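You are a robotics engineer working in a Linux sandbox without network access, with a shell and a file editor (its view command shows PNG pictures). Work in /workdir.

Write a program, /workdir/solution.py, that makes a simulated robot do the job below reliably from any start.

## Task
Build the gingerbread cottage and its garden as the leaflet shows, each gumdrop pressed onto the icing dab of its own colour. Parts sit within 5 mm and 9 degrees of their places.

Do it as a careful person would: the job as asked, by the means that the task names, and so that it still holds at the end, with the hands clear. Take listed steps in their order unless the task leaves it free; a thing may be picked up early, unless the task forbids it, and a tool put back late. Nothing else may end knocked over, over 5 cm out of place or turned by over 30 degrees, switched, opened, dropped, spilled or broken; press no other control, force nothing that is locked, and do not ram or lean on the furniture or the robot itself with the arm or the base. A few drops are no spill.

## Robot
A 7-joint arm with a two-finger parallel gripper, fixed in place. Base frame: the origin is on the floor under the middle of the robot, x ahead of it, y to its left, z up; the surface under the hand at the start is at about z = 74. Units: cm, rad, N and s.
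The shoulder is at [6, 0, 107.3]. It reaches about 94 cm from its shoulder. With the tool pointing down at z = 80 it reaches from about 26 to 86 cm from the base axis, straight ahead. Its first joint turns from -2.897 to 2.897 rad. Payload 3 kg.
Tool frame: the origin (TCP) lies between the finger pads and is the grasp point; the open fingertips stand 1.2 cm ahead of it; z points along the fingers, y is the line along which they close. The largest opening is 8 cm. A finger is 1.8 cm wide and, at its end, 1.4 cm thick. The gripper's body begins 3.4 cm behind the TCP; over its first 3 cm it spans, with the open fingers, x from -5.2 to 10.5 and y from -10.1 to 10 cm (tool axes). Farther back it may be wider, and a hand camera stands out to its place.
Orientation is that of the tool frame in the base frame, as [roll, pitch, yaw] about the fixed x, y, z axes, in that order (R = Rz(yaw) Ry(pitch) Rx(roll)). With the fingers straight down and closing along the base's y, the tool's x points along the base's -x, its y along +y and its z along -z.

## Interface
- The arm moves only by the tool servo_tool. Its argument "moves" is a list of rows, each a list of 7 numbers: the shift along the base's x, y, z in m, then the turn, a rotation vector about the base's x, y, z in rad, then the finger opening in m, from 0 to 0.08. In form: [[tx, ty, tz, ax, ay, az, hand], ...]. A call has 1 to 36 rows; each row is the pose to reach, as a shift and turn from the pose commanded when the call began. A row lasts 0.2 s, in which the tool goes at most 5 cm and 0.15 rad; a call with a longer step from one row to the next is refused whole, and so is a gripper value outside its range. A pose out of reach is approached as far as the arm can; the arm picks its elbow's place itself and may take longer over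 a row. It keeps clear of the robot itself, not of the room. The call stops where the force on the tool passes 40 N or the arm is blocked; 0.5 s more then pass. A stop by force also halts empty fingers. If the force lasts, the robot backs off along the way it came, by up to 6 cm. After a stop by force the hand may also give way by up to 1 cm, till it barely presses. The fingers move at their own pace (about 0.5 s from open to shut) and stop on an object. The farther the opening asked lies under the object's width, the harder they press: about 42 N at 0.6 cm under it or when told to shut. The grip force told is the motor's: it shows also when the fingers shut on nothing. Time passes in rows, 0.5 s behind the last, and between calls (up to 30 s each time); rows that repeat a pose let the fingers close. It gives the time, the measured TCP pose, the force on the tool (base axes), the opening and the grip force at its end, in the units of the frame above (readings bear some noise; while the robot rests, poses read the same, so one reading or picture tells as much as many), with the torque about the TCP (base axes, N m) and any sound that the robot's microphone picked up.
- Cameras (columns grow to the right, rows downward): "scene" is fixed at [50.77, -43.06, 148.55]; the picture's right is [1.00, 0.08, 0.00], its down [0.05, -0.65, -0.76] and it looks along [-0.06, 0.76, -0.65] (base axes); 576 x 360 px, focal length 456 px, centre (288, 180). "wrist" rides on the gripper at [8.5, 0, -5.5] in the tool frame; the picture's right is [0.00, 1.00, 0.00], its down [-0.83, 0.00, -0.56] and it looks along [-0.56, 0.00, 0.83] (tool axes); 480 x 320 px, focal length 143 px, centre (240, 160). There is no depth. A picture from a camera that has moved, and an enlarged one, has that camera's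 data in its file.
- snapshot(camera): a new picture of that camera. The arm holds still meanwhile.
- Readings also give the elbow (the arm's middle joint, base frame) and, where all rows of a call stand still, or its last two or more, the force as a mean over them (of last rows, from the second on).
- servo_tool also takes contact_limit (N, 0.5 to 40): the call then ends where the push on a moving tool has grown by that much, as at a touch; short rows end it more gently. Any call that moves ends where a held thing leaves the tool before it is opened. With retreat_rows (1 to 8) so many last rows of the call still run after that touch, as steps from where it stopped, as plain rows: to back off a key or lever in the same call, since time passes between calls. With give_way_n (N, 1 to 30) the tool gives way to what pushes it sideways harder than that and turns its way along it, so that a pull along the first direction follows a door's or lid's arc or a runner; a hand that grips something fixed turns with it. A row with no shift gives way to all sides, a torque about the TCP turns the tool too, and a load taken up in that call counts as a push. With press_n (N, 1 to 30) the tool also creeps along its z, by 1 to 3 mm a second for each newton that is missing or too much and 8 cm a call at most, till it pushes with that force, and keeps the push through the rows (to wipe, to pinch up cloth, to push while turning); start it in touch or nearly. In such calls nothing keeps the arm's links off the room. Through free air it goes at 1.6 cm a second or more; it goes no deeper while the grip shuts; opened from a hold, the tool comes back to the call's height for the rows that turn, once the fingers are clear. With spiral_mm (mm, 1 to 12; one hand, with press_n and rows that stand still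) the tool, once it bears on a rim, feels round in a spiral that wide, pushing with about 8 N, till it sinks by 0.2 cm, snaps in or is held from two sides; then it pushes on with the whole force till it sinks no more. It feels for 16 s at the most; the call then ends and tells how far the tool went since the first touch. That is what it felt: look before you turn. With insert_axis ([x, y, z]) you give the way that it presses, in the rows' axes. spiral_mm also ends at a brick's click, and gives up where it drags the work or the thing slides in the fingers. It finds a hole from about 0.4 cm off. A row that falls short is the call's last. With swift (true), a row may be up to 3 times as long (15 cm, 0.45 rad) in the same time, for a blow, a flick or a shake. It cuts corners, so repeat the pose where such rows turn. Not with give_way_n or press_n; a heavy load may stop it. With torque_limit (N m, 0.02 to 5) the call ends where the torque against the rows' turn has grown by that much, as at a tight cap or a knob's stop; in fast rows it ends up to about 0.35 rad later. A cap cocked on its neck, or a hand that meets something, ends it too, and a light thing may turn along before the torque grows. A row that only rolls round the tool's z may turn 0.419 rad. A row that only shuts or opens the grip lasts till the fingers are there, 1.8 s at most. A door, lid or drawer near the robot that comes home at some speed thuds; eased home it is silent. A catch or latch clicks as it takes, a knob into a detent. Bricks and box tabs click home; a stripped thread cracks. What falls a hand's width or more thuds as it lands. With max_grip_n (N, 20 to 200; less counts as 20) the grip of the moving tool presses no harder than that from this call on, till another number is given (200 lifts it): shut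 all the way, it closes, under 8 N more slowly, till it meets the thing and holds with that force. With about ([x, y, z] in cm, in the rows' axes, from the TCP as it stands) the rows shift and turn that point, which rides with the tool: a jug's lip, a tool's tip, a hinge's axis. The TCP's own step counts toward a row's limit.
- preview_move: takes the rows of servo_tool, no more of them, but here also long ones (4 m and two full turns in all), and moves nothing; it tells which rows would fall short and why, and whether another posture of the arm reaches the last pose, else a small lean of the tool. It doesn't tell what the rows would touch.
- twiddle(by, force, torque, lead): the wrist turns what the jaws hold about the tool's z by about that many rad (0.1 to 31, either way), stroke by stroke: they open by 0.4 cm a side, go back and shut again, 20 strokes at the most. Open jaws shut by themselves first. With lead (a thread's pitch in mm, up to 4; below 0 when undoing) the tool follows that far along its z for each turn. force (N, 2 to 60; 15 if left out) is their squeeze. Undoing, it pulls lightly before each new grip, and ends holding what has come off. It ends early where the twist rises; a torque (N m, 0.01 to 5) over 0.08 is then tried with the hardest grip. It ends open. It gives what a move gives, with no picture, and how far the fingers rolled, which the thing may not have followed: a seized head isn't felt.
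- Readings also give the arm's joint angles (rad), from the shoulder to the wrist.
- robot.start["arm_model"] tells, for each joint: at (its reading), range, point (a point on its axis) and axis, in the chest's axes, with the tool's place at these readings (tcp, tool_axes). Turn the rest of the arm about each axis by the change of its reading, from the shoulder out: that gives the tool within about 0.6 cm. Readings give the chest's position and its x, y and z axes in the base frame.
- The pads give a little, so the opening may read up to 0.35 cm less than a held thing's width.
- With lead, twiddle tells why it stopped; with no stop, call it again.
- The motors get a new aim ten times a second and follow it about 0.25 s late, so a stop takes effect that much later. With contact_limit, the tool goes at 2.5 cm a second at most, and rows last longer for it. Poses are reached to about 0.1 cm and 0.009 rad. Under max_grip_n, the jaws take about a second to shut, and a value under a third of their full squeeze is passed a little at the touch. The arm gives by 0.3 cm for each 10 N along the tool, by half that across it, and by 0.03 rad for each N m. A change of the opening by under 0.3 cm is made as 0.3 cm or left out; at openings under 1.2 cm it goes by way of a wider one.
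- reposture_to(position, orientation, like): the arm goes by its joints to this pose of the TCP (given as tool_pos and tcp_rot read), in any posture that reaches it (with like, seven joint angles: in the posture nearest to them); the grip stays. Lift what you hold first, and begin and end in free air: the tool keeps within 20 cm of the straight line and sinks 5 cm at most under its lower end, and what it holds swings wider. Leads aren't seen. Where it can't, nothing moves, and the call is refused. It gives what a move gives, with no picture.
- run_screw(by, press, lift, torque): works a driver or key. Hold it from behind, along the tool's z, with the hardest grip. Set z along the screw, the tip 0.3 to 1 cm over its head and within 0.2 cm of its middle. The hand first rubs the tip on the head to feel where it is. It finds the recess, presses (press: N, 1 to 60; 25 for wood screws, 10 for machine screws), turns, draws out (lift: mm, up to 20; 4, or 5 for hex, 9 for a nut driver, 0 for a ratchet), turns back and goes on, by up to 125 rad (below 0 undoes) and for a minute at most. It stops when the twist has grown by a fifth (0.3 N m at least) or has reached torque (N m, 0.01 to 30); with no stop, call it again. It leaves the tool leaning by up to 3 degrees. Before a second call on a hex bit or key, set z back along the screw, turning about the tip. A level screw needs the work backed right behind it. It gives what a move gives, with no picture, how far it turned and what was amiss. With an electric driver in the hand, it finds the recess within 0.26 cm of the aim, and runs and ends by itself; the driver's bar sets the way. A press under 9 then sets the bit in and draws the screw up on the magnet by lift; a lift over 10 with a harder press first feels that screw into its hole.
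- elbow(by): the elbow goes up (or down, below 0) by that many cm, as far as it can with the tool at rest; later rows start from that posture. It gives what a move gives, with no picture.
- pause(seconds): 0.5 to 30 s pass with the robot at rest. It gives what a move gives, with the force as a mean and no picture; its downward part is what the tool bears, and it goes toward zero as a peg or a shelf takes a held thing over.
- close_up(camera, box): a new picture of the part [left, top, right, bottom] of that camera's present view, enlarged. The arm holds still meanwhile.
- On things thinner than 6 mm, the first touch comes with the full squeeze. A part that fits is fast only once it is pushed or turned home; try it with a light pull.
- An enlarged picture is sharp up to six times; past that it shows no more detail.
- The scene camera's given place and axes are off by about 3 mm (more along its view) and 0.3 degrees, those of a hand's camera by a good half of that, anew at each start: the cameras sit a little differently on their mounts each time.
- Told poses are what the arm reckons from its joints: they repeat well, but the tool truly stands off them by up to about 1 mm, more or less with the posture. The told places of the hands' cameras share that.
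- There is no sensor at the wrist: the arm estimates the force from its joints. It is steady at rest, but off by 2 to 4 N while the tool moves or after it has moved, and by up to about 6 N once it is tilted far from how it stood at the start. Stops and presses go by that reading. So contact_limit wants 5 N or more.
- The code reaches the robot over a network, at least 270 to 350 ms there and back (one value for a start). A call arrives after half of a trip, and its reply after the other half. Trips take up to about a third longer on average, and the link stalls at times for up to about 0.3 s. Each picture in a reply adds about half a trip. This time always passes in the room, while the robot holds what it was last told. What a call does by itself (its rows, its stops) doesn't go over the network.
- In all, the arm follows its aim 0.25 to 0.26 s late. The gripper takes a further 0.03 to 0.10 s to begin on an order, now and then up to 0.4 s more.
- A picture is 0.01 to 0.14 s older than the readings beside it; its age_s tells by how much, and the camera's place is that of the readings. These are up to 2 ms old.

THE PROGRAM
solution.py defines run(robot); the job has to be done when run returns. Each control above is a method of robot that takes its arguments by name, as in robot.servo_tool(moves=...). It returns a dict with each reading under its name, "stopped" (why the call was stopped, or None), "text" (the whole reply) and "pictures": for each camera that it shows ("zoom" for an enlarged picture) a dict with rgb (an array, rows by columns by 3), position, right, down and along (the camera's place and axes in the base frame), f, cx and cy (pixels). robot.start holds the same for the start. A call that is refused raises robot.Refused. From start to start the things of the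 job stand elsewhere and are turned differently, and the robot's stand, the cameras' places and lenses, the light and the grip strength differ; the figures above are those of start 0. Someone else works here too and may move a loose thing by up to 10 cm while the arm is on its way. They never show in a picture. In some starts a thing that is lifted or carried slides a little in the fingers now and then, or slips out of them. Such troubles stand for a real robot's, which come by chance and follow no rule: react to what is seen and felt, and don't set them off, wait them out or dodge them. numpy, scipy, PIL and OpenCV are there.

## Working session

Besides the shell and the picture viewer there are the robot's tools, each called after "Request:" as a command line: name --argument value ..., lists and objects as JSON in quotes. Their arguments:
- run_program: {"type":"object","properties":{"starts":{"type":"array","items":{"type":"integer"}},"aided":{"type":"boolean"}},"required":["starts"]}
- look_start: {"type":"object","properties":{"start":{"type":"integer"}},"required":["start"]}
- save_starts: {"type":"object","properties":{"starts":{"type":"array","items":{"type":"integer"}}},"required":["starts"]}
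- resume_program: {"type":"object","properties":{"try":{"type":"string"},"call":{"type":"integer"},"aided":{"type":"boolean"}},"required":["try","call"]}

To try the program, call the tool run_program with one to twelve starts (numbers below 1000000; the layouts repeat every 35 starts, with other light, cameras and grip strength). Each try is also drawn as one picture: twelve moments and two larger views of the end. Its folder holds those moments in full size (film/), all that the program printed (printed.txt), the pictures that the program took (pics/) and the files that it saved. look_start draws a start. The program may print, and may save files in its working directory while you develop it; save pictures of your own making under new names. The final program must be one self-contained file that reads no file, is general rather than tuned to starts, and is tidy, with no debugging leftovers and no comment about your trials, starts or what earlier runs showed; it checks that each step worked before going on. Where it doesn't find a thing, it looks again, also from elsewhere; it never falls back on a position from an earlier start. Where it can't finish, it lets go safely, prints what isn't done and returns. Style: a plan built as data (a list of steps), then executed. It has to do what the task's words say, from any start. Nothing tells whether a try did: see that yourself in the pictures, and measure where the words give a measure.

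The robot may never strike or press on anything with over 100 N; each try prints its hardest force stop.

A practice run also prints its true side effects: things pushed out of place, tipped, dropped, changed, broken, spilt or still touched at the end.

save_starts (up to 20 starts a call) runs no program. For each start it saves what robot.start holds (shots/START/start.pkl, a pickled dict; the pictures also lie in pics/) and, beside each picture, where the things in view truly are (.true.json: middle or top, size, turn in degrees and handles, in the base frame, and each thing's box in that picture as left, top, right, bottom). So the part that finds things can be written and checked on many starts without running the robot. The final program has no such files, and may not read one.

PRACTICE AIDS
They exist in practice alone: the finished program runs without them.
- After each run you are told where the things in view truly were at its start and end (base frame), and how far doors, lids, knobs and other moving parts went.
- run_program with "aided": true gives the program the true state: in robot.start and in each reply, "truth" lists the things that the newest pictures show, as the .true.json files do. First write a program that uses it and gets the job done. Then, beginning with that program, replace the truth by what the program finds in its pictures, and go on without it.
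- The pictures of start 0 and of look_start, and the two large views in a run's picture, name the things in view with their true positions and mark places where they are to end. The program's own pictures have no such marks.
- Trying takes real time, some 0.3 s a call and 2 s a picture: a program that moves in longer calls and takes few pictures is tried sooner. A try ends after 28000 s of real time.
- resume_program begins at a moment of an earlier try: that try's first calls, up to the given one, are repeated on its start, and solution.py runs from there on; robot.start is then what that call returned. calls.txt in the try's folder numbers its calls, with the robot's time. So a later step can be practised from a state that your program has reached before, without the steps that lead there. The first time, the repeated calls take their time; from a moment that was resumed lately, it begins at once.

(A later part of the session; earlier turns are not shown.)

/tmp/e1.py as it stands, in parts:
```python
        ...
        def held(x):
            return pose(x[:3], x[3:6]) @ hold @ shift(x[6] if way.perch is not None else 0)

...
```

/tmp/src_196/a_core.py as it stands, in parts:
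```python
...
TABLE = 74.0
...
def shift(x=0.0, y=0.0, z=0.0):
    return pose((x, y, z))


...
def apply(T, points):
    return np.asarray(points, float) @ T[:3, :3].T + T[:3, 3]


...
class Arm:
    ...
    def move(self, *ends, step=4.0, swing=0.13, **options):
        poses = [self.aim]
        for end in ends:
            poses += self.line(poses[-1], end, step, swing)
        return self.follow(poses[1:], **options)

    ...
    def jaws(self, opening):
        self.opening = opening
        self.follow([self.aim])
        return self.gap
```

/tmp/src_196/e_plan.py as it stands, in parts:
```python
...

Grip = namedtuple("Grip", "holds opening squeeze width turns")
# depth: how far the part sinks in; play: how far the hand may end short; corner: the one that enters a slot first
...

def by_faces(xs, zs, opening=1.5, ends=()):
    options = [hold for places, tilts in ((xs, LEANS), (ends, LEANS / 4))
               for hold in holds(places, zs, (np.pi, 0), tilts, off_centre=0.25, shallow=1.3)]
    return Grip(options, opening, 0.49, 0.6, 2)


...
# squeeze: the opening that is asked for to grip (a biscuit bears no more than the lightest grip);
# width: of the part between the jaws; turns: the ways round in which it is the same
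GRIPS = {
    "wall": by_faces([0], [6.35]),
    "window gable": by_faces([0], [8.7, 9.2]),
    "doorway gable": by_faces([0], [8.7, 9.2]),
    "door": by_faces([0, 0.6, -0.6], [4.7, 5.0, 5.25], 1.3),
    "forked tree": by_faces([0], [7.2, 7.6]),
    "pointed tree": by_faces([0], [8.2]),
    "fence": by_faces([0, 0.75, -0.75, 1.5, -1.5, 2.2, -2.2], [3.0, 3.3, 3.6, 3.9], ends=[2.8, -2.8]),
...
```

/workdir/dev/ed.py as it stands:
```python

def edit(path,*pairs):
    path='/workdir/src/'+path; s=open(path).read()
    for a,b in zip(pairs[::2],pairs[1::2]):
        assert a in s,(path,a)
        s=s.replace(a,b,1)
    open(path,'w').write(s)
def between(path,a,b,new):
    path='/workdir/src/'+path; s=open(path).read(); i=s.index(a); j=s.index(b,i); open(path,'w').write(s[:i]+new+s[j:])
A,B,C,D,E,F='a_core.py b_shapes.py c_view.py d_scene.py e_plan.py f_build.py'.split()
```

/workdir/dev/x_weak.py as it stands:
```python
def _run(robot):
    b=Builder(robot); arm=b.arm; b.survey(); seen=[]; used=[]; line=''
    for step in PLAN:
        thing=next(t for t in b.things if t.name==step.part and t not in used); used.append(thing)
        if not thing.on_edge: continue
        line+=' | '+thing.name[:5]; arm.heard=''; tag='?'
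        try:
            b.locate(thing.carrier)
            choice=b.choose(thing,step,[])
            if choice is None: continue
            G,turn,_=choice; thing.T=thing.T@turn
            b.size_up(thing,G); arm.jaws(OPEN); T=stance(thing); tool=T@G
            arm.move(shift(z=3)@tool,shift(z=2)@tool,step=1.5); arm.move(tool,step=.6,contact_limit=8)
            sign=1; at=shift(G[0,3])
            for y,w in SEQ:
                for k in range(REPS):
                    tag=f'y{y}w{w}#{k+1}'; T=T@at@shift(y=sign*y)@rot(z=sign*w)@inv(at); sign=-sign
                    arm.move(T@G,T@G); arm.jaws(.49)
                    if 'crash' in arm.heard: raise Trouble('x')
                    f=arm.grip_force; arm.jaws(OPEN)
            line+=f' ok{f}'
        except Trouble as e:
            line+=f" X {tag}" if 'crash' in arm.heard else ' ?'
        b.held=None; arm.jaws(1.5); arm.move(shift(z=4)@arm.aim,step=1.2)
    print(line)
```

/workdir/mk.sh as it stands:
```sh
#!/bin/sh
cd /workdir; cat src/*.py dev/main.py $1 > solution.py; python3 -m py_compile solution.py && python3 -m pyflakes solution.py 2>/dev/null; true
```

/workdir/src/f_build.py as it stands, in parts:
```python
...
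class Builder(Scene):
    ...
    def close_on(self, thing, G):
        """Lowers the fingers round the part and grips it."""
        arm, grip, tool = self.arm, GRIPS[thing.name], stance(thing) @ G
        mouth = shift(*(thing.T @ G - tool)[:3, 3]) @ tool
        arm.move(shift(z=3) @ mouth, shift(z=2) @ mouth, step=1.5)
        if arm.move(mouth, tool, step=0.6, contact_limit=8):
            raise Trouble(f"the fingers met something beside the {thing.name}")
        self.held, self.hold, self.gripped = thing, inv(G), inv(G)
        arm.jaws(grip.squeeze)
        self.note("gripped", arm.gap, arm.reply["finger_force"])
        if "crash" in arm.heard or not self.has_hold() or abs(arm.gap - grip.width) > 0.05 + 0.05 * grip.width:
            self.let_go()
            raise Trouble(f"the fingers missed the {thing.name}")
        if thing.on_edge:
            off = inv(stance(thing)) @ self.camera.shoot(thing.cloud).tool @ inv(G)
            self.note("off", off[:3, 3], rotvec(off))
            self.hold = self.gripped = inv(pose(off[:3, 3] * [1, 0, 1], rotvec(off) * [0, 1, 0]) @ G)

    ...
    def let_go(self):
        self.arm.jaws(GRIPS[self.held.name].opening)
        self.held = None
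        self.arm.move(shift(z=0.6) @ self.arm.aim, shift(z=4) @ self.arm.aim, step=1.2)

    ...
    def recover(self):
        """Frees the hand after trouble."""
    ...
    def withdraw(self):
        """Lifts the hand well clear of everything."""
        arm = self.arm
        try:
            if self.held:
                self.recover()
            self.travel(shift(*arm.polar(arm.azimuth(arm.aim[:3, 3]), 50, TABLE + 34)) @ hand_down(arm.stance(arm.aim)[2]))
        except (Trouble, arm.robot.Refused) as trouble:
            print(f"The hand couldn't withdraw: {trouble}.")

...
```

```bash
cd /workdir; for d in runs/189_* runs/190_*; do echo -n "$(basename $d): "; awk '/choose/{c=$3" "$4" "$5" "$6" "$7" "$8" "$9" "$10; n=$3} /wedged/{ if(n=="fence") printf "[%s] %s/%s%s ", (c!=p?c:""), $3,$4,(cr?"X":""); p=c; cr=0} /crash/{cr=1}' $d/log.txt; echo; done; for d in runs/189_*; do awk '/choose/{n=$3} /wedged/{printf "%s%s/%s%s ", (n!=p?"\n"n" ":""), $3,$4,(cr?"X":""); p=n; cr=0} /crash/{cr=1}' $d/log.txt; done; grep -A14 "^40[5-9]\|^41[0-7]" runs/190_start211/log.txt | tail -22 | cut -c1-150
```

```text
189_start192: [fence 1.418 [1.63 -0.0 3.27] -0.435 0.9 ] 0.59/8.5 [] 0.66/38.8X [fence 1.005 [0.0 -0.0 3.3] -0.0 1.0 ] 0.59/8.6 [] 0.59/8.4 [] 0.59/8.6 [] 0.59/8.5 
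189_start201: [fence 1.391 [-0.919 0.0 3.248] 0.565 0.825 ] 0.6/8.1 [] 0.6/8.3 [] 0.6/7.8 [] 0.6/8.2 [fence 1.079 [0.0 -0.0 3.3] -0.0 1.0 ] 0.6/7.9 [] 0.6/8.2 [] 0.6/8.7 [] 0.6/8.5 
190_start192: 
190_start201: [fence 0.991 [1.589 -0.0 3.287] -0.296 0.955 ] 0.6/8.2 [fence 2.658 [2.245 -0.0 3.297] -0.149 0.989 ] 0.66/10.6 [fence 0.728 [0.88 -0.0 3.27] -0.435 0.9 ] 0.6/7.8 [fence 2.061 [1.589 -0.0 3.287] -0.296 0.955 ] 0.69/11.8 
190_start204: [fence 1.068 [-1.63 0.0 3.27] 0.435 0.9 ] 0.61/4.7 [fence 0.728 [0.88 -0.0 3.27] -0.435 0.9 ] 0.61/4.6 
190_start205: [fence 1.068 [-1.63 0.0 3.27] 0.435 0.9 ] 0.6/5.7 [fence 0.728 [0.88 -0.0 3.27] -0.435 0.9 ] 0.6/5.4 
190_start206: [fence 4.763 [2.766 0.0 4.198] -0.112 -0.994 ] 0.62/6.0 [fence 0.754 [0.88 -0.0 3.27] -0.435 0.9 ] 0.59/5.9 
190_start207: [fence 2.907 [2.811 0.0 3.3] 0.037 -0.999 ] 0.61/7.0 [fence 1.129 [1.63 -0.0 3.27] -0.435 0.9 ] 0.61/7.0 
190_start208: 
190_start209: [fence 0.901 [0.88 -0.0 3.27] -0.435 0.9 ] 0.59/4.6 [fence 0.903 [1.589 -0.0 3.287] -0.296 0.955 ] 0.59/4.3 
190_start210: [fence 1.467 [-2.289 0.0 3.287] 0.296 0.955 ] 0.59/5.4 [fence 0.728 [0.88 -0.0 3.27] -0.435 0.9 ] 0.59/5.1 
190_start211: [fence 1.068 [-1.63 0.0 3.27] 0.435 0.9 ] 0.6/5.3 [fence 2.265 [0.88 0.0 3.27] 0.435 -0.9 ] 0.68/24.7X 

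wall 0.59/8.5 0.59/8.6 0.59/8.4 0.59/8.5 0.59/7.8 0.59/8.3 0.59/8.4 0.59/8.1 
window 0.59/8.4 0.59/8.1 0.59/7.9 0.59/8.7 
doorway 0.59/8.7 0.63/9.8 0.59/8.6 0.59/8.8 
door 0.56/7.4 0.56/7.5 0.59/7.6 0.56/6.7 
roof 1.65/13.1 
wafer 1.32/6.6 
forked 0.59/8.9X 0.59/8.6 0.59/8.6 0.59/8.6 
pointed 0.59/8.2 0.59/7.7 0.59/8.4 0.59/8.3 
fence 0.59/8.5 0.66/38.8X 0.59/8.6 0.59/8.4 0.59/8.6 0.59/8.5 
red 1.95/12.0 
wall 0.6/7.6 0.6/8.6 0.6/8.6 0.6/8.0 0.6/8.3 0.6/8.1 0.6/8.2 0.6/8.1 
window 0.6/7.8 0.6/8.3 0.6/7.6 0.63/9.1 
doorway 0.6/8.5 0.63/9.7 0.63/8.3 0.6/8.8 
door 0.57/7.5 0.57/6.7 0.57/7.4 0.57/7.1 
roof 1.65/12.8 1.65/12.0 
wafer 1.32/5.2 
forked 0.6/8.2 0.6/7.8 0.6/8.0 0.6/8.2 
pointed 0.6/8.1 0.6/8.0 0.6/7.8 0.6/7.9 
fence 0.6/8.1 0.6/8.3 0.6/7.8 0.6/8.2 0.6/7.9 0.6/8.2 0.6/8.7 0.6/8.5 
red 1.95/12.3 408 spot small rack 0.603 [-0.25 0.0 -0.0]
408 refit small rack 0.911 [-0.106 -0.166 -0.003] [-0.0 0.0 -0.005]
410 refit small rack 0.909 [-0.071 -0.002 0.0] [0.0 -0.0 0.0]
410 examine 0.955 [-1.435 -0.022 -0.034] [0.0 -0.009 0.008]
410 choose fence 2.265 [0.88 0.0 3.27] 0.435 -0.9
414 refit fence 1.0 [0.032 -0.024 -0.005] [-0.002 -0.001 -0.008]
417 SOUND heard: crash
417 wedged 0.68 24.7
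418 gripped 0.68 24.5
420 trouble the fingers missed the fence
421 END clock 932.2
```

```bash
cd /workdir; cp /tmp/src_196/*.py src/; python3 - <<'E'
import sys; sys.path.insert(0,'dev')
from ed import *
edit(F,'''        """Brings the open fingers above the part and measures it from there."""
        if thing.on_edge:
            self.arm.jaws(0.0)
''','''        """Brings the open fingers above the part and measures it from there. Shutting them empty first resets their drive."""
        self.arm.jaws(0.0)
''',
'''        if not thing.on_edge:
            return shift(), shift()
''','''        if not GRIPS[thing.name].askew:
            return shift(), shift()
''',
'''        if thing.on_edge:
            arm.move(back @ tool''','''        if grip.askew:
            arm.move(back @ tool''',
'''        """Lifts the hand well clear of everything."""
        arm = self.arm
        try:
            if self.held:
                self.recover()
''','''        """Lifts the hand well clear of everything. A part that can't be put back is set down on whatever is below it."""
        arm = self.arm
        try:
            if self.held:
                with contextlib.suppress(Trouble):
                    self.recover()
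            if self.held:
                height = apply(arm.aim @ self.hold, self.held.shape.cloud)[:, 2].min() - TABLE
                arm.move(shift(z=0.1 - height) @ arm.aim, step=0.4, contact_limit=6)
                self.let_go()
''')
edit(E,'"holds opening squeeze width turns")','"holds opening squeeze width turns askew", defaults=(False,))',
'def by_faces(xs, zs, opening=1.5, ends=()):','def by_faces(xs, zs, opening=1.5, ends=(), askew=True):',
'Grip(options, opening, 0.49, 0.6, 2)','Grip(options, opening, 0.49, 0.6, 2, askew)',
'[4.7, 5.0, 5.25], 1.3)','[4.7, 5.0, 5.25], 1.3, askew=False)',
'by_faces([0], [8.2])','by_faces([0], [8.2], askew=False)',
'turns: the ways round in which it is the same','turns: the ways round in which it is the same;\n# askew: for biscuits that meet the pads with a broad face')
E
./mk.sh
```

```text
(no output)
```

Request:
run_program --starts '[212,213,214,215,216,217,218,219,220,221,222,223]' --aided false

```text
start 212: the program ran to its end; ended at 986 s after 483 calls; force stops 0; side effects: none; picture: runs/198_start212/film.png
truly, at the start (base frame, cm): iced cake board middle [48.6, 41.7, 75.1], turned 73.0 degrees; gingerbread side wall middle [34.5, 69.2, 78.2], turned 58.0 degrees; doorway gable middle [28.1, 73.2, 79.7], turned 58.0 degrees; gingerbread roof panel middle [23.5, 53.0, 75.0], turned 47.0 degrees; gingerbread fence middle [69.9, 32.0, 76.9], turned 45.0 degrees; gingerbread side wall middle [37.7, 67.2, 78.2], turned 58.0 degrees; window gable middle [31.3, 71.2, 79.7], turned 58.0 degrees; gingerbread roof panel middle [12.0, 64.5, 75.0], turned 23.0 degrees; gingerbread fence middle [72.4, 29.4, 76.9], turned 45.0 degrees; forked tree half middle [80.0, 21.8, 78.8], turned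 45.0 degrees; pointed tree half middle [77.5, 24.3, 79.1], turned 45.0 degrees; red gingerbread door middle [75.0, 26.9, 77.3], turned 45.0 degrees; wafer roll middle [91.9, 16.4, 74.7], turned 100.0 degrees; red gumdrop middle [86.6, 29.0, 75.0], turned -132.0 degrees; yellow gumdrop middle [60.2, 24.8, 75.4], turned -52.0 degrees; green gumdrop middle [61.4, 13.8, 75.0], turned 62.0 degrees
truly, at the end (base frame, cm): iced cake board middle [48.6, 41.8, 75.1], turned 73.0 degrees; gingerbread side wall middle [45.2, 42.5, 78.4], turned 163.0 degrees; doorway gable middle [48.5, 37.0, 80.9], turned 73.0 degrees; gingerbread roof panel middle [42.8, 34.5, 83.9], turned 73.0 degrees; gingerbread fence middle [58.1, 40.2, 77.1], turned 73.0 degrees; gingerbread roof panel middle [45.1, 42.3, 83.9], turned -107.0 degrees; gingerbread fence middle [54.8, 29.4, 77.1], turned 73.0 degrees; forked tree half middle [45.9, 52.0, 79.0], turned -107.0 degrees; pointed tree half middle [45.9, 52.0, 80.3], turned -17.0 degrees; red gingerbread door middle [50.1, 35.0, 77.5], turned 163.0 degrees; wafer roll middle [44.0, 38.4, 86.6], turned -107.0 degrees; red gumdrop middle [54.3, 42.7, 77.2], turned 32.0 degrees; yellow gumdrop middle [53.5, 47.6, 77.2], turned 139.0 degrees; green gumdrop middle [58.4, 46.6, 77.2], turned 0.0 degrees; purple gumdrop middle [56.9, 51.4, 77.2], turned -27.0 degrees

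start 213: the program ran to its end; ended at 1087 s after 513 calls; force stops 0; side effects: none; picture: runs/198_start213/film.png
truly, at the start (base frame, cm): iced cake board middle [48.3, 31.2, 75.1], turned 54.0 degrees; gingerbread side wall middle [31.5, 45.2, 78.2], turned 45.0 degrees; doorway gable middle [26.1, 50.6, 79.7], turned 45.0 degrees; gingerbread roof panel middle [19.4, 74.3, 75.0], turned 16.0 degrees; gingerbread fence middle [75.1, 26.8, 76.9], turned 68.0 degrees; gingerbread side wall middle [34.2, 42.6, 78.2], turned 45.0 degrees; window gable middle [28.8, 47.9, 79.7], turned 45.0 degrees; gingerbread roof panel middle [14.1, 55.1, 75.0], turned -98.0 degrees; gingerbread fence middle [78.4, 25.4, 76.9], turned 68.0 degrees; forked tree half middle [88.5, 21.4, 78.8], turned 68.0 degrees; pointed tree half middle [85.1, 22.7, 79.1], turned 68.0 degrees; red gingerbread door middle [81.8, 24.1, 77.3], turned 68.0 degrees; wafer roll middle [55.4, 8.4, 74.7], turned -78.0 degrees; red gumdrop middle [86.6, 6.3, 75.0], turned 88.0 degrees; yellow gumdrop middle [63.7, 2.0, 75.0], turned 125.0 degrees; green gumdrop middle [66.6, 20.6, 75.5], turned -11.0 degrees
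truly, at the end (base frame, cm): iced cake board middle [48.3, 31.2, 75.1], turned 54.0 degrees; gingerbread side wall middle [45.3, 33.0, 78.4], turned -36.0 degrees; doorway gable middle [46.7, 26.8, 80.9], turned -126.0 degrees; gingerbread roof panel middle [40.4, 26.3, 83.9], turned 54.0 degrees; gingerbread fence middle [56.7, 26.6, 77.1], turned -126.0 degrees; window gable middle [39.0, 32.4, 80.9], turned 54.0 degrees; gingerbread roof panel middle [45.2, 32.9, 83.9], turned 54.0 degrees; gingerbread fence middle [50.1, 17.5, 77.1], turned 54.0 degrees; forked tree half middle [49.2, 41.7, 79.0], turned -126.0 degrees; pointed tree half middle [49.2, 41.7, 80.3], turned -36.0 degrees; red gingerbread door middle [47.5, 24.3, 77.5], turned 144.0 degrees; wafer roll middle [42.9, 29.6, 86.6], turned -126.0 degrees; red gumdrop middle [54.0, 30.1, 77.2], turned -113.0 degrees; yellow gumdrop middle [54.9, 35.1, 77.2], turned 107.0 degrees; green gumdrop middle [59.2, 32.5, 77.2], turned -63.0 degrees; purple gumdrop middle [59.4, 37.5, 77.2], turned 43.0 degrees

start 214: the program ran to its end; ended at 942 s after 455 calls; force stops 0; side effects: none; picture: runs/198_start214/film.png
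truly, at the start (base frame, cm): iced cake board middle [50.1, 36.3, 75.1], turned -42.0 degrees; gingerbread side wall middle [38.7, 62.1, 78.2], turned 64.0 degrees; doorway gable middle [31.8, 65.5, 79.7], turned 64.0 degrees; gingerbread roof panel middle [22.6, 48.0, 75.0], turned 160.0 degrees; gingerbread fence middle [71.4, 26.8, 76.9], turned 53.0 degrees; gingerbread side wall middle [42.1, 60.5, 78.2], turned 64.0 degrees; window gable middle [35.2, 63.8, 79.7], turned 64.0 degrees; gingerbread roof panel middle [25.5, 77.7, 75.0], turned -52.0 degrees; gingerbread fence middle [74.3, 24.6, 76.9], turned 53.0 degrees; forked tree half middle [82.9, 18.0, 78.8], turned 53.0 degrees; pointed tree half middle [80.0, 20.2, 79.1], turned 53.0 degrees; red gingerbread door middle [77.2, 22.4, 77.3], turned 53.0 degrees; wafer roll middle [62.1, 1.1, 74.7], turned -13.0 degrees; red gumdrop middle [67.6, 14.8, 75.5], turned 154.0 degrees; yellow gumdrop middle [74.2, 6.9, 75.0], turned 21.0 degrees; green gumdrop middle [77.9, 1.0, 75.0], turned -113.0 degrees
truly, at the end (base frame, cm): iced cake board middle [50.1, 36.3, 75.1], turned -42.0 degrees; gingerbread side wall middle [52.3, 39.2, 78.4], turned -132.0 degrees; doorway gable middle [46.0, 38.4, 80.9], turned -42.0 degrees; gingerbread roof panel middle [52.2, 39.2, 83.9], turned 138.0 degrees; gingerbread fence middle [44.7, 28.4, 77.1], turned 138.0 degrees; gingerbread side wall middle [46.1, 44.8, 78.4], turned -132.0 degrees; gingerbread roof panel middle [46.1, 44.5, 83.9], turned -42.0 degrees; gingerbread fence middle [36.4, 36.0, 77.1], turned -42.0 degrees; forked tree half middle [60.5, 34.4, 79.0], turned 139.0 degrees; pointed tree half middle [60.5, 34.4, 80.3], turned -131.0 degrees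; red gingerbread door middle [43.4, 37.9, 77.5], turned -132.0 degrees; wafer roll middle [49.1, 41.9, 86.6], turned 138.0 degrees; red gumdrop middle [48.5, 30.8, 77.2], turned -68.0 degrees; yellow gumdrop middle [53.3, 29.4, 77.2], turned 17.0 degrees; green gumdrop middle [50.4, 25.3, 77.2], turned 95.0 degrees; purple gumdrop middle [55.3, 24.7, 77.2], turned 92.0 degrees

start 215: the program ran to its end; ended at 607 s after 293 calls; force stops 1, the hardest at 40 N; side effects: gb fence1 broken; picture: runs/198_start215/film.png
truly, at the start (base frame, cm): iced cake board middle [42.9, 51.3, 75.1], turned 127.0 degrees; gingerbread side wall middle [28.7, 73.4, 78.2], turned 35.0 degrees; doorway gable middle [24.3, 79.6, 79.7], turned 35.0 degrees; gingerbread roof panel middle [15.8, 60.7, 75.0], turned 58.0 degrees; gingerbread fence middle [61.3, 39.9, 76.9], turned 47.0 degrees; gingerbread side wall middle [30.9, 70.3, 78.2], turned 35.0 degrees; window gable middle [26.5, 76.5, 79.7], turned 35.0 degrees; gingerbread roof panel middle [0.6, 77.4, 75.0], turned 163.0 degrees; gingerbread fence middle [63.9, 37.5, 76.9], turned 47.0 degrees; forked tree half middle [71.8, 30.1, 78.8], turned 47.0 degrees; pointed tree half middle [69.1, 32.6, 79.1], turned 47.0 degrees; red gingerbread door middle [66.5, 35.0, 77.3], turned 47.0 degrees; wafer roll middle [61.2, 15.5, 74.7], turned 97.0 degrees; red gumdrop middle [66.9, 46.1, 75.0], turned -39.0 degrees; yellow gumdrop middle [38.4, 28.3, 75.0], turned 93.0 degrees; green gumdrop middle [48.8, 22.8, 75.0], turned -175.0 degrees
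truly, at the end (base frame, cm): iced cake board middle [42.9, 51.3, 75.1], turned 127.0 degrees; gingerbread side wall middle [40.3, 48.9, 78.4], turned 37.0 degrees; gingerbread roof panel middle [40.5, 48.9, 83.9], turned -53.0 degrees; gingerbread fence middle [61.6, 40.1, 76.9], turned 48.0 degrees; gingerbread side wall middle [45.4, 42.2, 78.4], turned -143.0 degrees; window gable middle [39.0, 42.7, 80.9], turned -53.0 degrees; gingerbread roof panel middle [45.4, 42.4, 83.9], turned -53.0 degrees; gingerbread fence middle [-137.9, -2153.2, -5997.9], turned 49.0 degrees; forked tree half middle [33.2, 55.1, 79.0], turned 127.0 degrees; pointed tree half middle [33.2, 55.2, 80.3], turned 37.0 degrees; wafer roll middle [42.9, 45.6, 86.6], turned -53.0 degrees; red gumdrop middle [66.9, 46.1, 75.0], turned -39.0 degrees; yellow gumdrop middle [38.4, 28.3, 75.0], turned 93.0 degrees; green gumdrop middle [48.8, 22.8, 75.0], turned -175.0 degrees; purple gumdrop middle [79.6, 18.2, 75.0], turned -106.0 degrees; blue sweet tile middle [59.9, 26.0, 74.5], turned -45.0 degrees
Stopped because something broke. Not done: fence, fence, red gumdrop, yellow gumdrop, green gumdrop, purple gumdrop.

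start 216: the program ran to its end; ended at 721 s after 365 calls; force stops 0; side effects: gb fence0 broken; picture: runs/198_start216/film.png
truly, at the start (base frame, cm): iced cake board middle [70.0, 0.0, 75.1], turned -90.0 degrees; gingerbread side wall middle [74.9, 25.5, 78.2], turned -2.0 degrees; doorway gable middle [75.1, 33.1, 79.7], turned -2.0 degrees; gingerbread roof panel middle [57.9, 25.5, 75.0], turned -130.0 degrees; gingerbread fence middle [77.9, -20.6, 76.9], turned -3.0 degrees; gingerbread side wall middle [74.8, 21.7, 78.2], turned -2.0 degrees; window gable middle [75.0, 29.3, 79.7], turned -2.0 degrees; gingerbread roof panel middle [61.5, 51.2, 75.0], turned 39.0 degrees; gingerbread fence middle [77.7, -24.2, 76.9], turned -3.0 degrees; forked tree half middle [77.2, -35.0, 78.8], turned -3.0 degrees; pointed tree half middle [77.4, -31.4, 79.1], turned -3.0 degrees; red gingerbread door middle [77.5, -27.8, 77.3], turned -3.0 degrees; wafer roll middle [58.7, -18.9, 74.7], turned 99.0 degrees; red gumdrop middle [62.9, -30.2, 75.5], turned -71.0 degrees; yellow gumdrop middle [61.4, -39.4, 75.5], turned -123.0 degrees; green gumdrop middle [69.7, -24.9, 75.5], turned -116.0 degrees
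truly, at the end (base frame, cm): iced cake board middle [70.0, 0.0, 75.1], turned -90.0 degrees; gingerbread side wall middle [73.4, 0.3, 78.4], turned 0.0 degrees; doorway gable middle [68.7, 4.5, 80.9], turned -90.0 degrees; gingerbread roof panel middle [73.5, 0.4, 83.9], turned -91.0 degrees; gingerbread fence middle [-1215.6, -1429.5, -5997.9], turned -2.0 degrees; gingerbread side wall middle [73.5, 8.7, 78.4], turned 0.0 degrees; gingerbread roof panel middle [73.5, 8.5, 83.9], turned 89.0 degrees; gingerbread fence middle [60.5, 9.9, 77.1], turned -90.0 degrees; forked tree half middle [75.5, -9.0, 79.0], turned 90.0 degrees; pointed tree half middle [75.5, -9.0, 80.3], turned 180.0 degrees; red gingerbread door middle [66.6, 6.0, 77.5], turned 0.0 degrees; wafer roll middle [73.5, 4.5, 86.6], turned -91.0 degrees; red gumdrop middle [62.9, -30.2, 75.5], turned -71.0 degrees; yellow gumdrop middle [61.4, -39.4, 75.5], turned -123.0 degrees; green gumdrop middle [69.7, -24.9, 75.5], turned -116.0 degrees; purple gumdrop middle [86.8, -19.0, 75.0], turned -144.0 degrees
Stopped because something broke. Not done: fence, red gumdrop, yellow gumdrop, green gumdrop, purple gumdrop.

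start 217: the program ran to its end; ended at 988 s after 471 calls; force stops 0; side effects: none; picture: runs/198_start217/film.png
truly, at the start (base frame, cm): iced cake board middle [42.8, 43.3, 75.1], turned -51.0 degrees; gingerbread side wall middle [24.8, 60.1, 78.2], turned 39.0 degrees; doorway gable middle [20.1, 66.0, 79.7], turned 39.0 degrees; gingerbread roof panel middle [-1.6, 68.9, 75.0], turned -123.0 degrees; gingerbread fence middle [67.7, 30.5, 76.9], turned 41.0 degrees; gingerbread side wall middle [27.2, 57.1, 78.2], turned 39.0 degrees; window gable middle [22.4, 63.0, 79.7], turned 39.0 degrees; gingerbread roof panel middle [13.4, 79.7, 75.0], turned -24.0 degrees; gingerbread fence middle [70.1, 27.8, 76.9], turned 41.0 degrees; forked tree half middle [77.2, 19.6, 78.8], turned 41.0 degrees; pointed tree half middle [74.8, 22.4, 79.1], turned 41.0 degrees; red gingerbread door middle [72.5, 25.1, 77.3], turned 41.0 degrees; wafer roll middle [77.1, 8.7, 74.7], turned 158.0 degrees; red gumdrop middle [69.1, 3.1, 75.0], turned -178.0 degrees; yellow gumdrop middle [37.1, 25.6, 75.0], turned -160.0 degrees; green gumdrop middle [56.9, 13.6, 75.5], turned -89.0 degrees
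truly, at the end (base frame, cm): iced cake board middle [42.9, 43.3, 75.1], turned -50.0 degrees; gingerbread side wall middle [45.4, 45.8, 78.4], turned -140.0 degrees; doorway gable middle [39.1, 46.0, 80.9], turned -51.0 degrees; gingerbread roof panel middle [45.3, 45.9, 83.9], turned -50.0 degrees; gingerbread fence middle [36.3, 36.4, 77.1], turned 129.0 degrees; gingerbread side wall middle [40.1, 52.3, 78.4], turned -140.0 degrees; window gable middle [46.5, 52.2, 80.9], turned -50.0 degrees; gingerbread roof panel middle [40.1, 52.1, 83.9], turned -50.0 degrees; gingerbread fence middle [29.1, 45.0, 77.1], turned 129.0 degrees; forked tree half middle [52.8, 39.9, 79.0], turned 130.0 degrees; pointed tree half middle [52.9, 39.9, 80.3], turned -140.0 degrees; red gingerbread door middle [36.4, 45.9, 77.5], turned -140.0 degrees; wafer roll middle [42.7, 49.0, 86.6], turned 130.0 degrees; red gumdrop middle [40.4, 38.1, 77.2], turned -19.0 degrees; yellow gumdrop middle [45.0, 36.0, 77.2], turned -45.0 degrees; green gumdrop middle [41.5, 32.5, 77.2], turned -53.0 degrees

start 218: the program ran to its end; ended at 890 s after 447 calls; force stops 0; side effects: none; picture: runs/198_start218/film.png
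truly, at the start (base frame, cm): iced cake board middle [52.5, 47.0, 75.1], turned -41.0 degrees; gingerbread side wall middle [39.8, 68.9, 78.2], turned 47.0 degrees; doorway gable middle [34.3, 74.2, 79.7], turned 47.0 degrees; gingerbread roof panel middle [21.1, 51.2, 75.0], turned 78.0 degrees; gingerbread fence middle [69.8, 32.5, 76.9], turned 40.0 degrees; gingerbread side wall middle [42.6, 66.3, 78.2], turned 47.0 degrees; window gable middle [37.0, 71.6, 79.7], turned 47.0 degrees; gingerbread roof panel middle [17.8, 82.7, 75.0], turned 156.0 degrees; gingerbread fence middle [72.1, 29.8, 76.9], turned 40.0 degrees; forked tree half middle [79.1, 21.5, 78.8], turned 40.0 degrees; pointed tree half middle [76.7, 24.3, 79.1], turned 40.0 degrees; red gingerbread door middle [74.4, 27.0, 77.3], turned 40.0 degrees; wafer roll middle [78.0, 35.0, 74.7], turned 46.0 degrees; red gumdrop middle [58.7, 15.0, 75.0], turned 66.0 degrees; yellow gumdrop middle [53.8, 12.9, 75.0], turned 153.0 degrees; green gumdrop middle [65.9, 4.6, 75.0], turned 110.0 degrees
truly, at the end (base frame, cm): iced cake board middle [52.5, 47.0, 75.1], turned -41.0 degrees; gingerbread side wall middle [54.6, 49.8, 78.4], turned 49.0 degrees; doorway gable middle [48.3, 48.9, 80.9], turned 139.0 degrees; gingerbread roof panel middle [54.4, 49.9, 83.9], turned 139.0 degrees; gingerbread fence middle [47.3, 39.0, 77.1], turned 139.0 degrees; gingerbread side wall middle [48.2, 55.3, 78.4], turned 49.0 degrees; window gable middle [54.5, 56.2, 80.9], turned -41.0 degrees; gingerbread roof panel middle [48.3, 55.2, 83.9], turned 139.0 degrees; gingerbread fence middle [38.8, 46.4, 77.1], turned 139.0 degrees; forked tree half middle [63.0, 45.2, 79.0], turned 139.0 degrees; pointed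 tree half middle [63.0, 45.2, 80.3], turned 48.0 degrees; red gingerbread door middle [45.7, 48.5, 77.5], turned 49.0 degrees; wafer roll middle [51.5, 52.7, 86.6], turned 139.0 degrees; red gumdrop middle [51.0, 41.4, 77.2], turned -121.0 degrees; yellow gumdrop middle [55.9, 40.2, 77.2], turned 111.0 degrees; green gumdrop middle [53.0, 36.0, 77.2], turned -66.0 degrees

start 219: the program ran to its end; ended at 980 s after 486 calls; force stops 0; side effects: none; picture: runs/198_start219/film.png
truly, at the start (base frame, cm): iced cake board middle [49.2, 38.4, 75.1], turned -140.0 degrees; gingerbread side wall middle [36.0, 62.7, 78.2], turned 12.0 degrees; doorway gable middle [34.4, 70.2, 79.7], turned 12.0 degrees; gingerbread roof panel middle [24.6, 45.1, 75.0], turned 49.0 degrees; gingerbread fence middle [71.2, 31.5, 76.9], turned 42.0 degrees; gingerbread side wall middle [36.8, 59.0, 78.2], turned 12.0 degrees; window gable middle [35.2, 66.5, 79.7], turned 12.0 degrees; gingerbread roof panel middle [11.3, 70.8, 75.0], turned 83.0 degrees; gingerbread fence middle [73.6, 28.8, 76.9], turned 42.0 degrees; forked tree half middle [80.8, 20.7, 78.8], turned 42.0 degrees; pointed tree half middle [78.4, 23.4, 79.1], turned 42.0 degrees; red gingerbread door middle [76.0, 26.1, 77.3], turned 42.0 degrees; wafer roll middle [76.1, 5.2, 75.0], turned -175.0 degrees; red gumdrop middle [72.1, 16.8, 75.5], turned 9.0 degrees; yellow gumdrop middle [83.4, 29.6, 75.0], turned 139.0 degrees; green gumdrop middle [86.5, 12.9, 75.0], turned 75.0 degrees
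truly, at the end (base frame, cm): iced cake board middle [49.3, 38.3, 75.1], turned -140.0 degrees; gingerbread side wall middle [51.8, 35.8, 78.4], turned 130.0 degrees; doorway gable middle [52.0, 42.2, 80.9], turned 40.0 degrees; gingerbread roof panel middle [51.9, 35.9, 83.9], turned 40.0 degrees; gingerbread fence middle [42.3, 44.9, 77.1], turned -140.0 degrees; gingerbread side wall middle [58.3, 41.2, 78.4], turned 130.0 degrees; gingerbread roof panel middle [58.0, 41.2, 83.9], turned -140.0 degrees; gingerbread fence middle [50.9, 52.1, 77.1], turned -140.0 degrees; forked tree half middle [45.8, 28.3, 79.0], turned -140.0 degrees; pointed tree half middle [45.9, 28.3, 80.3], turned 130.0 degrees; red gingerbread door middle [51.8, 44.8, 77.5], turned 130.0 degrees; wafer roll middle [55.0, 38.6, 86.6], turned 40.0 degrees; red gumdrop middle [44.0, 40.8, 77.2], turned -159.0 degrees; yellow gumdrop middle [42.0, 36.2, 77.2], turned 59.0 degrees; green gumdrop middle [38.4, 39.7, 77.2], turned -51.0 degrees; purple gumdrop middle [37.0, 34.9, 77.2], turned -150.0 degrees

start 220: the program ran to its end; ended at 936 s after 450 calls; force stops 0; side effects: none; picture: runs/198_start220/film.png
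truly, at the start (base frame, cm): iced cake board middle [52.9, -3.9, 75.1], turned 15.0 degrees; gingerbread side wall middle [65.4, 21.4, 78.2], turned 11.0 degrees; doorway gable middle [63.9, 28.8, 79.7], turned 11.0 degrees; gingerbread roof panel middle [47.5, 44.9, 75.0], turned 154.0 degrees; gingerbread fence middle [62.9, -31.6, 76.9], turned 5.0 degrees; gingerbread side wall middle [66.1, 17.7, 78.2], turned 11.0 degrees; window gable middle [64.6, 25.1, 79.7], turned 11.0 degrees; gingerbread roof panel middle [44.7, 24.3, 75.0], turned -116.0 degrees; gingerbread fence middle [63.2, -35.2, 76.9], turned 5.0 degrees; forked tree half middle [64.0, -45.9, 78.8], turned 5.0 degrees; pointed tree half middle [63.8, -42.3, 79.1], turned 5.0 degrees; red gingerbread door middle [63.5, -38.7, 77.3], turned 5.0 degrees; wafer roll middle [39.2, -29.3, 74.7], turned -167.0 degrees; red gumdrop middle [51.2, -26.9, 75.5], turned -154.0 degrees; yellow gumdrop middle [77.1, -31.1, 75.0], turned -33.0 degrees; green gumdrop middle [72.3, -24.5, 75.0], turned 178.0 degrees
truly, at the end (base frame, cm): iced cake board middle [52.9, -3.9, 75.1], turned 15.0 degrees; doorway gable middle [48.9, -6.3, 80.9], turned 15.0 degrees; gingerbread roof panel middle [43.7, -2.7, 83.9], turned -165.0 degrees; gingerbread fence middle [56.6, -12.8, 77.1], turned -165.0 degrees; gingerbread side wall middle [43.6, -2.7, 78.4], turned 105.0 degrees; gingerbread roof panel middle [51.6, -0.7, 83.9], turned 15.0 degrees; gingerbread fence middle [45.6, -15.6, 77.1], turned 15.0 degrees; forked tree half middle [60.2, 3.7, 79.0], turned -165.0 degrees; pointed tree half middle [60.2, 3.8, 80.3], turned -75.0 degrees; red gingerbread door middle [47.9, -8.7, 77.5], turned 105.0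 degrees; wafer roll middle [47.7, -1.7, 86.6], turned -165.0 degrees; red gumdrop middle [56.7, -8.3, 77.2], turned 129.0 degrees; yellow gumdrop middle [60.5, -5.0, 77.2], turned 87.0 degrees; green gumdrop middle [62.2, -9.7, 77.2], turned 28.0 degrees; purple gumdrop middle [65.5, -5.9, 77.2], turned -172.0 degrees; leaflet middle [87.8, -2.9, 87.3], turned -93.0 degrees

start 221: the program ran to its end; ended at 1025 s after 483 calls; force stops 0; side effects: none; picture: runs/198_start221/film.png
truly, at the start (base frame, cm): iced cake board middle [57.1, 38.8, 75.1], turned -45.0 degrees; gingerbread side wall middle [42.7, 61.8, 78.2], turned 33.0 degrees; doorway gable middle [38.6, 68.2, 79.7], turned 33.0 degrees; gingerbread roof panel middle [31.0, 47.4, 75.0], turned 52.0 degrees; gingerbread fence middle [78.5, 29.6, 76.9], turned 26.0 degrees; gingerbread side wall middle [44.7, 58.6, 78.2], turned 33.0 degrees; window gable middle [40.6, 65.0, 79.7], turned 33.0 degrees; gingerbread roof panel middle [14.6, 66.3, 75.0], turned -40.0 degrees; gingerbread fence middle [80.1, 26.4, 76.9], turned 26.0 degrees; forked tree half middle [84.9, 16.7, 78.8], turned 26.0 degrees; pointed tree half middle [83.3, 20.0, 79.1], turned 26.0 degrees; red gingerbread door middle [81.7, 23.2, 77.3], turned 26.0 degrees; wafer roll middle [65.2, 10.1, 74.7], turned 48.0 degrees; red gumdrop middle [48.0, 22.8, 75.0], turned -134.0 degrees; yellow gumdrop middle [43.3, 30.9, 75.0], turned -177.0 degrees; green gumdrop middle [71.8, -4.0, 75.0], turned 79.0 degrees
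truly, at the end (base frame, cm): iced cake board middle [57.2, 38.8, 75.1], turned -45.0 degrees; gingerbread side wall middle [59.4, 41.5, 78.4], turned 45.0 degrees; doorway gable middle [53.0, 41.0, 80.9], turned -45.0 degrees; gingerbread roof panel middle [59.3, 41.7, 83.9], turned 135.0 degrees; gingerbread fence middle [51.4, 31.2, 77.1], turned 135.0 degrees; gingerbread side wall middle [53.4, 47.4, 78.4], turned 45.0 degrees; window gable middle [59.7, 47.8, 80.9], turned 135.0 degrees; gingerbread roof panel middle [53.5, 47.3, 83.9], turned 135.0 degrees; gingerbread fence middle [43.4, 39.0, 77.1], turned -45.0 degrees; forked tree half middle [67.5, 36.4, 79.0], turned 136.0 degrees; pointed tree half middle [67.5, 36.4, 80.3], turned -134.0 degrees; red gingerbread door middle [50.4, 40.6, 77.5], turned 45.0 degrees; wafer roll middle [56.4, 44.5, 86.6], turned -45.0 degrees; red gumdrop middle [55.3, 33.3, 77.2], turned 30.0 degrees; yellow gumdrop middle [60.0, 31.7, 77.2], turned -164.0 degrees; green gumdrop middle [56.9, 27.8, 77.2], turned 112.0 degrees

start 222: the program ran to its end; ended at 540 s after 253 calls; force stops 0; side effects: gb tree0 broken; picture: runs/198_start222/film.png
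truly, at the start (base frame, cm): iced cake board middle [39.6, 46.5, 75.1], turned 145.0 degrees; gingerbread side wall middle [21.5, 71.5, 78.2], turned 28.0 degrees; doorway gable middle [18.0, 78.3, 79.7], turned 28.0 degrees; gingerbread roof panel middle [10.4, 56.2, 75.0], turned 41.0 degrees; gingerbread fence middle [60.6, 34.1, 76.9], turned 44.0 degrees; gingerbread side wall middle [23.3, 68.2, 78.2], turned 28.0 degrees; window gable middle [19.8, 74.9, 79.7], turned 28.0 degrees; gingerbread roof panel middle [-2.4, 71.9, 75.0], turned -119.0 degrees; gingerbread fence middle [63.1, 31.5, 76.9], turned 44.0 degrees; forked tree half middle [70.6, 23.7, 78.8], turned 44.0 degrees; pointed tree half middle [68.1, 26.3, 79.1], turned 44.0 degrees; red gingerbread door middle [65.6, 28.9, 77.3], turned 44.0 degrees; wafer roll middle [57.3, 20.7, 75.2], turned 160.0 degrees; red gumdrop middle [44.8, 17.8, 75.0], turned 19.0 degrees; yellow gumdrop middle [66.8, 44.2, 75.0], turned 106.0 degrees; green gumdrop middle [64.1, 3.7, 75.0], turned 91.0 degrees
truly, at the end (base frame, cm): iced cake board middle [39.6, 46.5, 75.1], turned 145.0 degrees; gingerbread side wall middle [37.9, 43.5, 78.4], turned -125.0 degrees; doorway gable middle [44.1, 45.0, 80.9], turned 145.0 degrees; gingerbread roof panel middle [38.0, 43.4, 83.9], turned -35.0 degrees; gingerbread fence middle [60.4, 34.0, 76.9], turned 47.0 degrees; gingerbread side wall middle [44.8, 38.7, 78.4], turned -125.0 degrees; window gable middle [38.6, 37.2, 80.9], turned 145.0 degrees; gingerbread roof panel middle [44.7, 38.8, 83.9], turned -35.0 degrees; gingerbread fence middle [63.0, 31.4, 76.9], turned 46.0 degrees; forked tree half middle [-211.7, -2227.5, -5996.0], turned 47.0 degrees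; pointed tree half middle [67.8, 26.6, 79.1], turned 47.0 degrees; wafer roll middle [41.4, 41.1, 86.6], turned 145.0 degrees; red gumdrop middle [44.8, 17.8, 75.0], turned 19.0 degrees; yellow gumdrop middle [66.8, 44.2, 75.0], turned 106.0 degrees; green gumdrop middle [64.1, 3.7, 75.0], turned 91.0 degrees; purple gumdrop middle [49.5, 15.6, 75.0], turned -34.0 degrees
Stopped because something broke. Not done: forked tree, pointed tree, fence, fence, red gumdrop, yellow gumdrop, green gumdrop, purple gumdrop.

start 223: the program ran to its end; ended at 989 s after 490 calls; force stops 0; side effects: none; picture: runs/198_start223/film.png
truly, at the start (base frame, cm): iced cake board middle [36.1, 57.0, 75.1], turned 142.0 degrees; gingerbread side wall middle [17.1, 75.1, 78.2], turned 24.0 degrees; doorway gable middle [14.1, 82.1, 79.7], turned 24.0 degrees; gingerbread roof panel middle [0.3, 67.1, 75.0], turned 125.0 degrees; gingerbread fence middle [59.4, 49.7, 76.9], turned 70.0 degrees; gingerbread side wall middle [18.7, 71.7, 78.2], turned 24.0 degrees; window gable middle [15.6, 78.6, 79.7], turned 24.0 degrees; gingerbread roof panel middle [-11.8, 76.8, 75.0], turned 95.0 degrees; gingerbread fence middle [62.7, 48.4, 76.9], turned 70.0 degrees; forked tree half middle [72.9, 44.6, 78.8], turned 70.0 degrees; pointed tree half middle [69.5, 45.9, 79.1], turned 70.0 degrees; red gingerbread door middle [66.1, 47.1, 77.3], turned 70.0 degrees; wafer roll middle [59.5, 18.6, 75.0], turned 40.0 degrees; red gumdrop middle [33.5, 35.5, 75.0], turned 119.0 degrees; yellow gumdrop middle [38.3, 22.2, 75.0], turned 38.0 degrees; green gumdrop middle [72.4, 30.3, 75.0], turned 68.0 degrees
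truly, at the end (base frame, cm): iced cake board middle [36.1, 57.0, 75.1], turned 142.0 degrees; doorway gable middle [40.5, 55.2, 80.9], turned 142.0 degrees; gingerbread roof panel middle [34.4, 54.0, 83.9], turned 142.0 degrees; gingerbread fence middle [41.0, 65.3, 77.1], turned -38.0 degrees; gingerbread side wall middle [40.8, 48.9, 78.4], turned -128.0 degrees; window gable middle [34.6, 47.6, 80.9], turned -38.0 degrees; gingerbread roof panel middle [40.8, 49.1, 83.9], turned -38.0 degrees; gingerbread fence middle [49.9, 58.4, 77.1], turned 142.0 degrees; forked tree half middle [25.7, 58.2, 79.0], turned 143.0 degrees; pointed tree half middle [25.6, 58.2, 80.3], turned 53.0 degrees; wafer roll middle [37.6, 51.5, 86.6], turned 142.0 degrees; red gumdrop middle [37.3, 62.7, 77.2], turned -25.0 degrees; yellow gumdrop middle [32.4, 63.7, 77.2], turned -49.0 degrees; green gumdrop middle [35.1, 68.0, 77.2], turned -102.0 degrees; purple gumdrop middle [30.1, 68.3, 77.2], turned -30.0 degrees; wide slotted block middle [16.4, 76.9, 75.0], turned -65.0 degrees
```

```bash
cd /workdir; for s in 215 216 222; do echo "== $s"; grep -v "^[0-9]* \(spot\|site\)" runs/198_start$s/log.txt | tail -14 | cut -c1-170; done; grep -c trouble runs/198_*/log.txt; grep -h trouble runs/198_*/log.txt | cut -d' ' -f3- | sort | uniq -c
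```

```text
== 215
275 entry [0.029 0.108 0.035] 0.124
276 stage None -0.069 0.2 [-0.121 -0.07 0.075]
280 refit board 1.0 [0.033 -0.066 -0.001] [0.0 -0.0 -0.001]
280 examine 0.824 [-0.011 -0.058 0.017] [-0.006 -0.003 0.017]
280 inspect 0.043 0.018
280 === STEP fence clock 575.1
282 refit small rack 0.929 [-0.036 -0.054 0.007] [-0.0 0.0 0.024]
282 choose fence 0.991 [1.589 -0.0 3.287] -0.296 0.955
286 refit fence 0.851 [-0.39 -0.063 0.006] [0.001 0.0 -0.012]
289 SOUND heard: crash
289 wedged 0.55 21.8
290 gripped 0.55 21.7
292 trouble the fingers missed the fence
293 END clock 607.2
== 216
346 entry [-0.009 0.055 -0.047] 0.083
347 stage None -0.035 -0.4 [0.156 -0.02 0.07]
351 refit board 0.923 [0.018 0.025 -0.017] [0.0 0.0 -0.007]
351 examine 0.97 [0.068 -0.016 -0.054] [0.009 -0.002 0.006]
351 inspect 0.09 0.011
351 === STEP fence clock 682.1
353 refit small rack 0.955 [-0.084 -0.028 0.006] [-0.0 0.0 0.016]
353 choose fence 1.436 [2.245 -0.0 3.297] -0.149 0.989
358 refit fence 0.986 [0.282 -0.068 -0.013] [-0.006 -0.002 -0.004]
361 SOUND heard: crash
361 wedged 0.7 21.8
362 gripped 0.7 22.0
364 trouble the fingers missed the fence
365 END clock 721.3
== 222
235 entry [-0.006 0.017 0.004] 0.09
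236 stage None 0.003 -1.5 [-0.131 0.075 -0.004]
240 refit board 0.962 [-0.038 0.043 0.016] [-0.0 0.0 0.001]
240 examine 0.979 [-0.063 -0.019 0.094] [0.0 -0.006 -0.006]
240 inspect 0.117 0.009
240 === STEP forked tree clock 510.2
242 refit small rack 0.948 [0.012 0.005 0.006] [-0.0 0.0 -0.002]
242 choose forked tree 0.657 [-0.0 0.0 7.5] -0.0 -1.0
246 refit forked tree 0.952 [0.039 0.004 -0.01] [-0.004 -0.001 -0.005]
249 SOUND heard: crash
249 wedged 0.6 24.6
250 gripped 0.6 25.3
252 trouble the fingers missed the forked tree
253 END clock 539.5
runs/198_start212/log.txt:1
runs/198_start213/log.txt:2
runs/198_start214/log.txt:0
runs/198_start215/log.txt:2
runs/198_start216/log.txt:3
runs/198_start217/log.txt:1
runs/198_start218/log.txt:0
runs/198_start219/log.txt:2
runs/198_start220/log.txt:0
runs/198_start221/log.txt:1
runs/198_start222/log.txt:3
runs/198_start223/log.txt:2
      4 something has slipped out of the fingers
      1 the door doesn't go into its place
      1 the doorway gable doesn't go into its place
      3 the fingers met something beside the wafer
      2 the fingers missed the fence
      1 the fingers missed the forked tree
      1 the pointed tree doesn't go into its place
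      1 the red gumdrop doesn't snap on
      2 the wafer doesn't sit in its place
      1 the wafer has been moved
```

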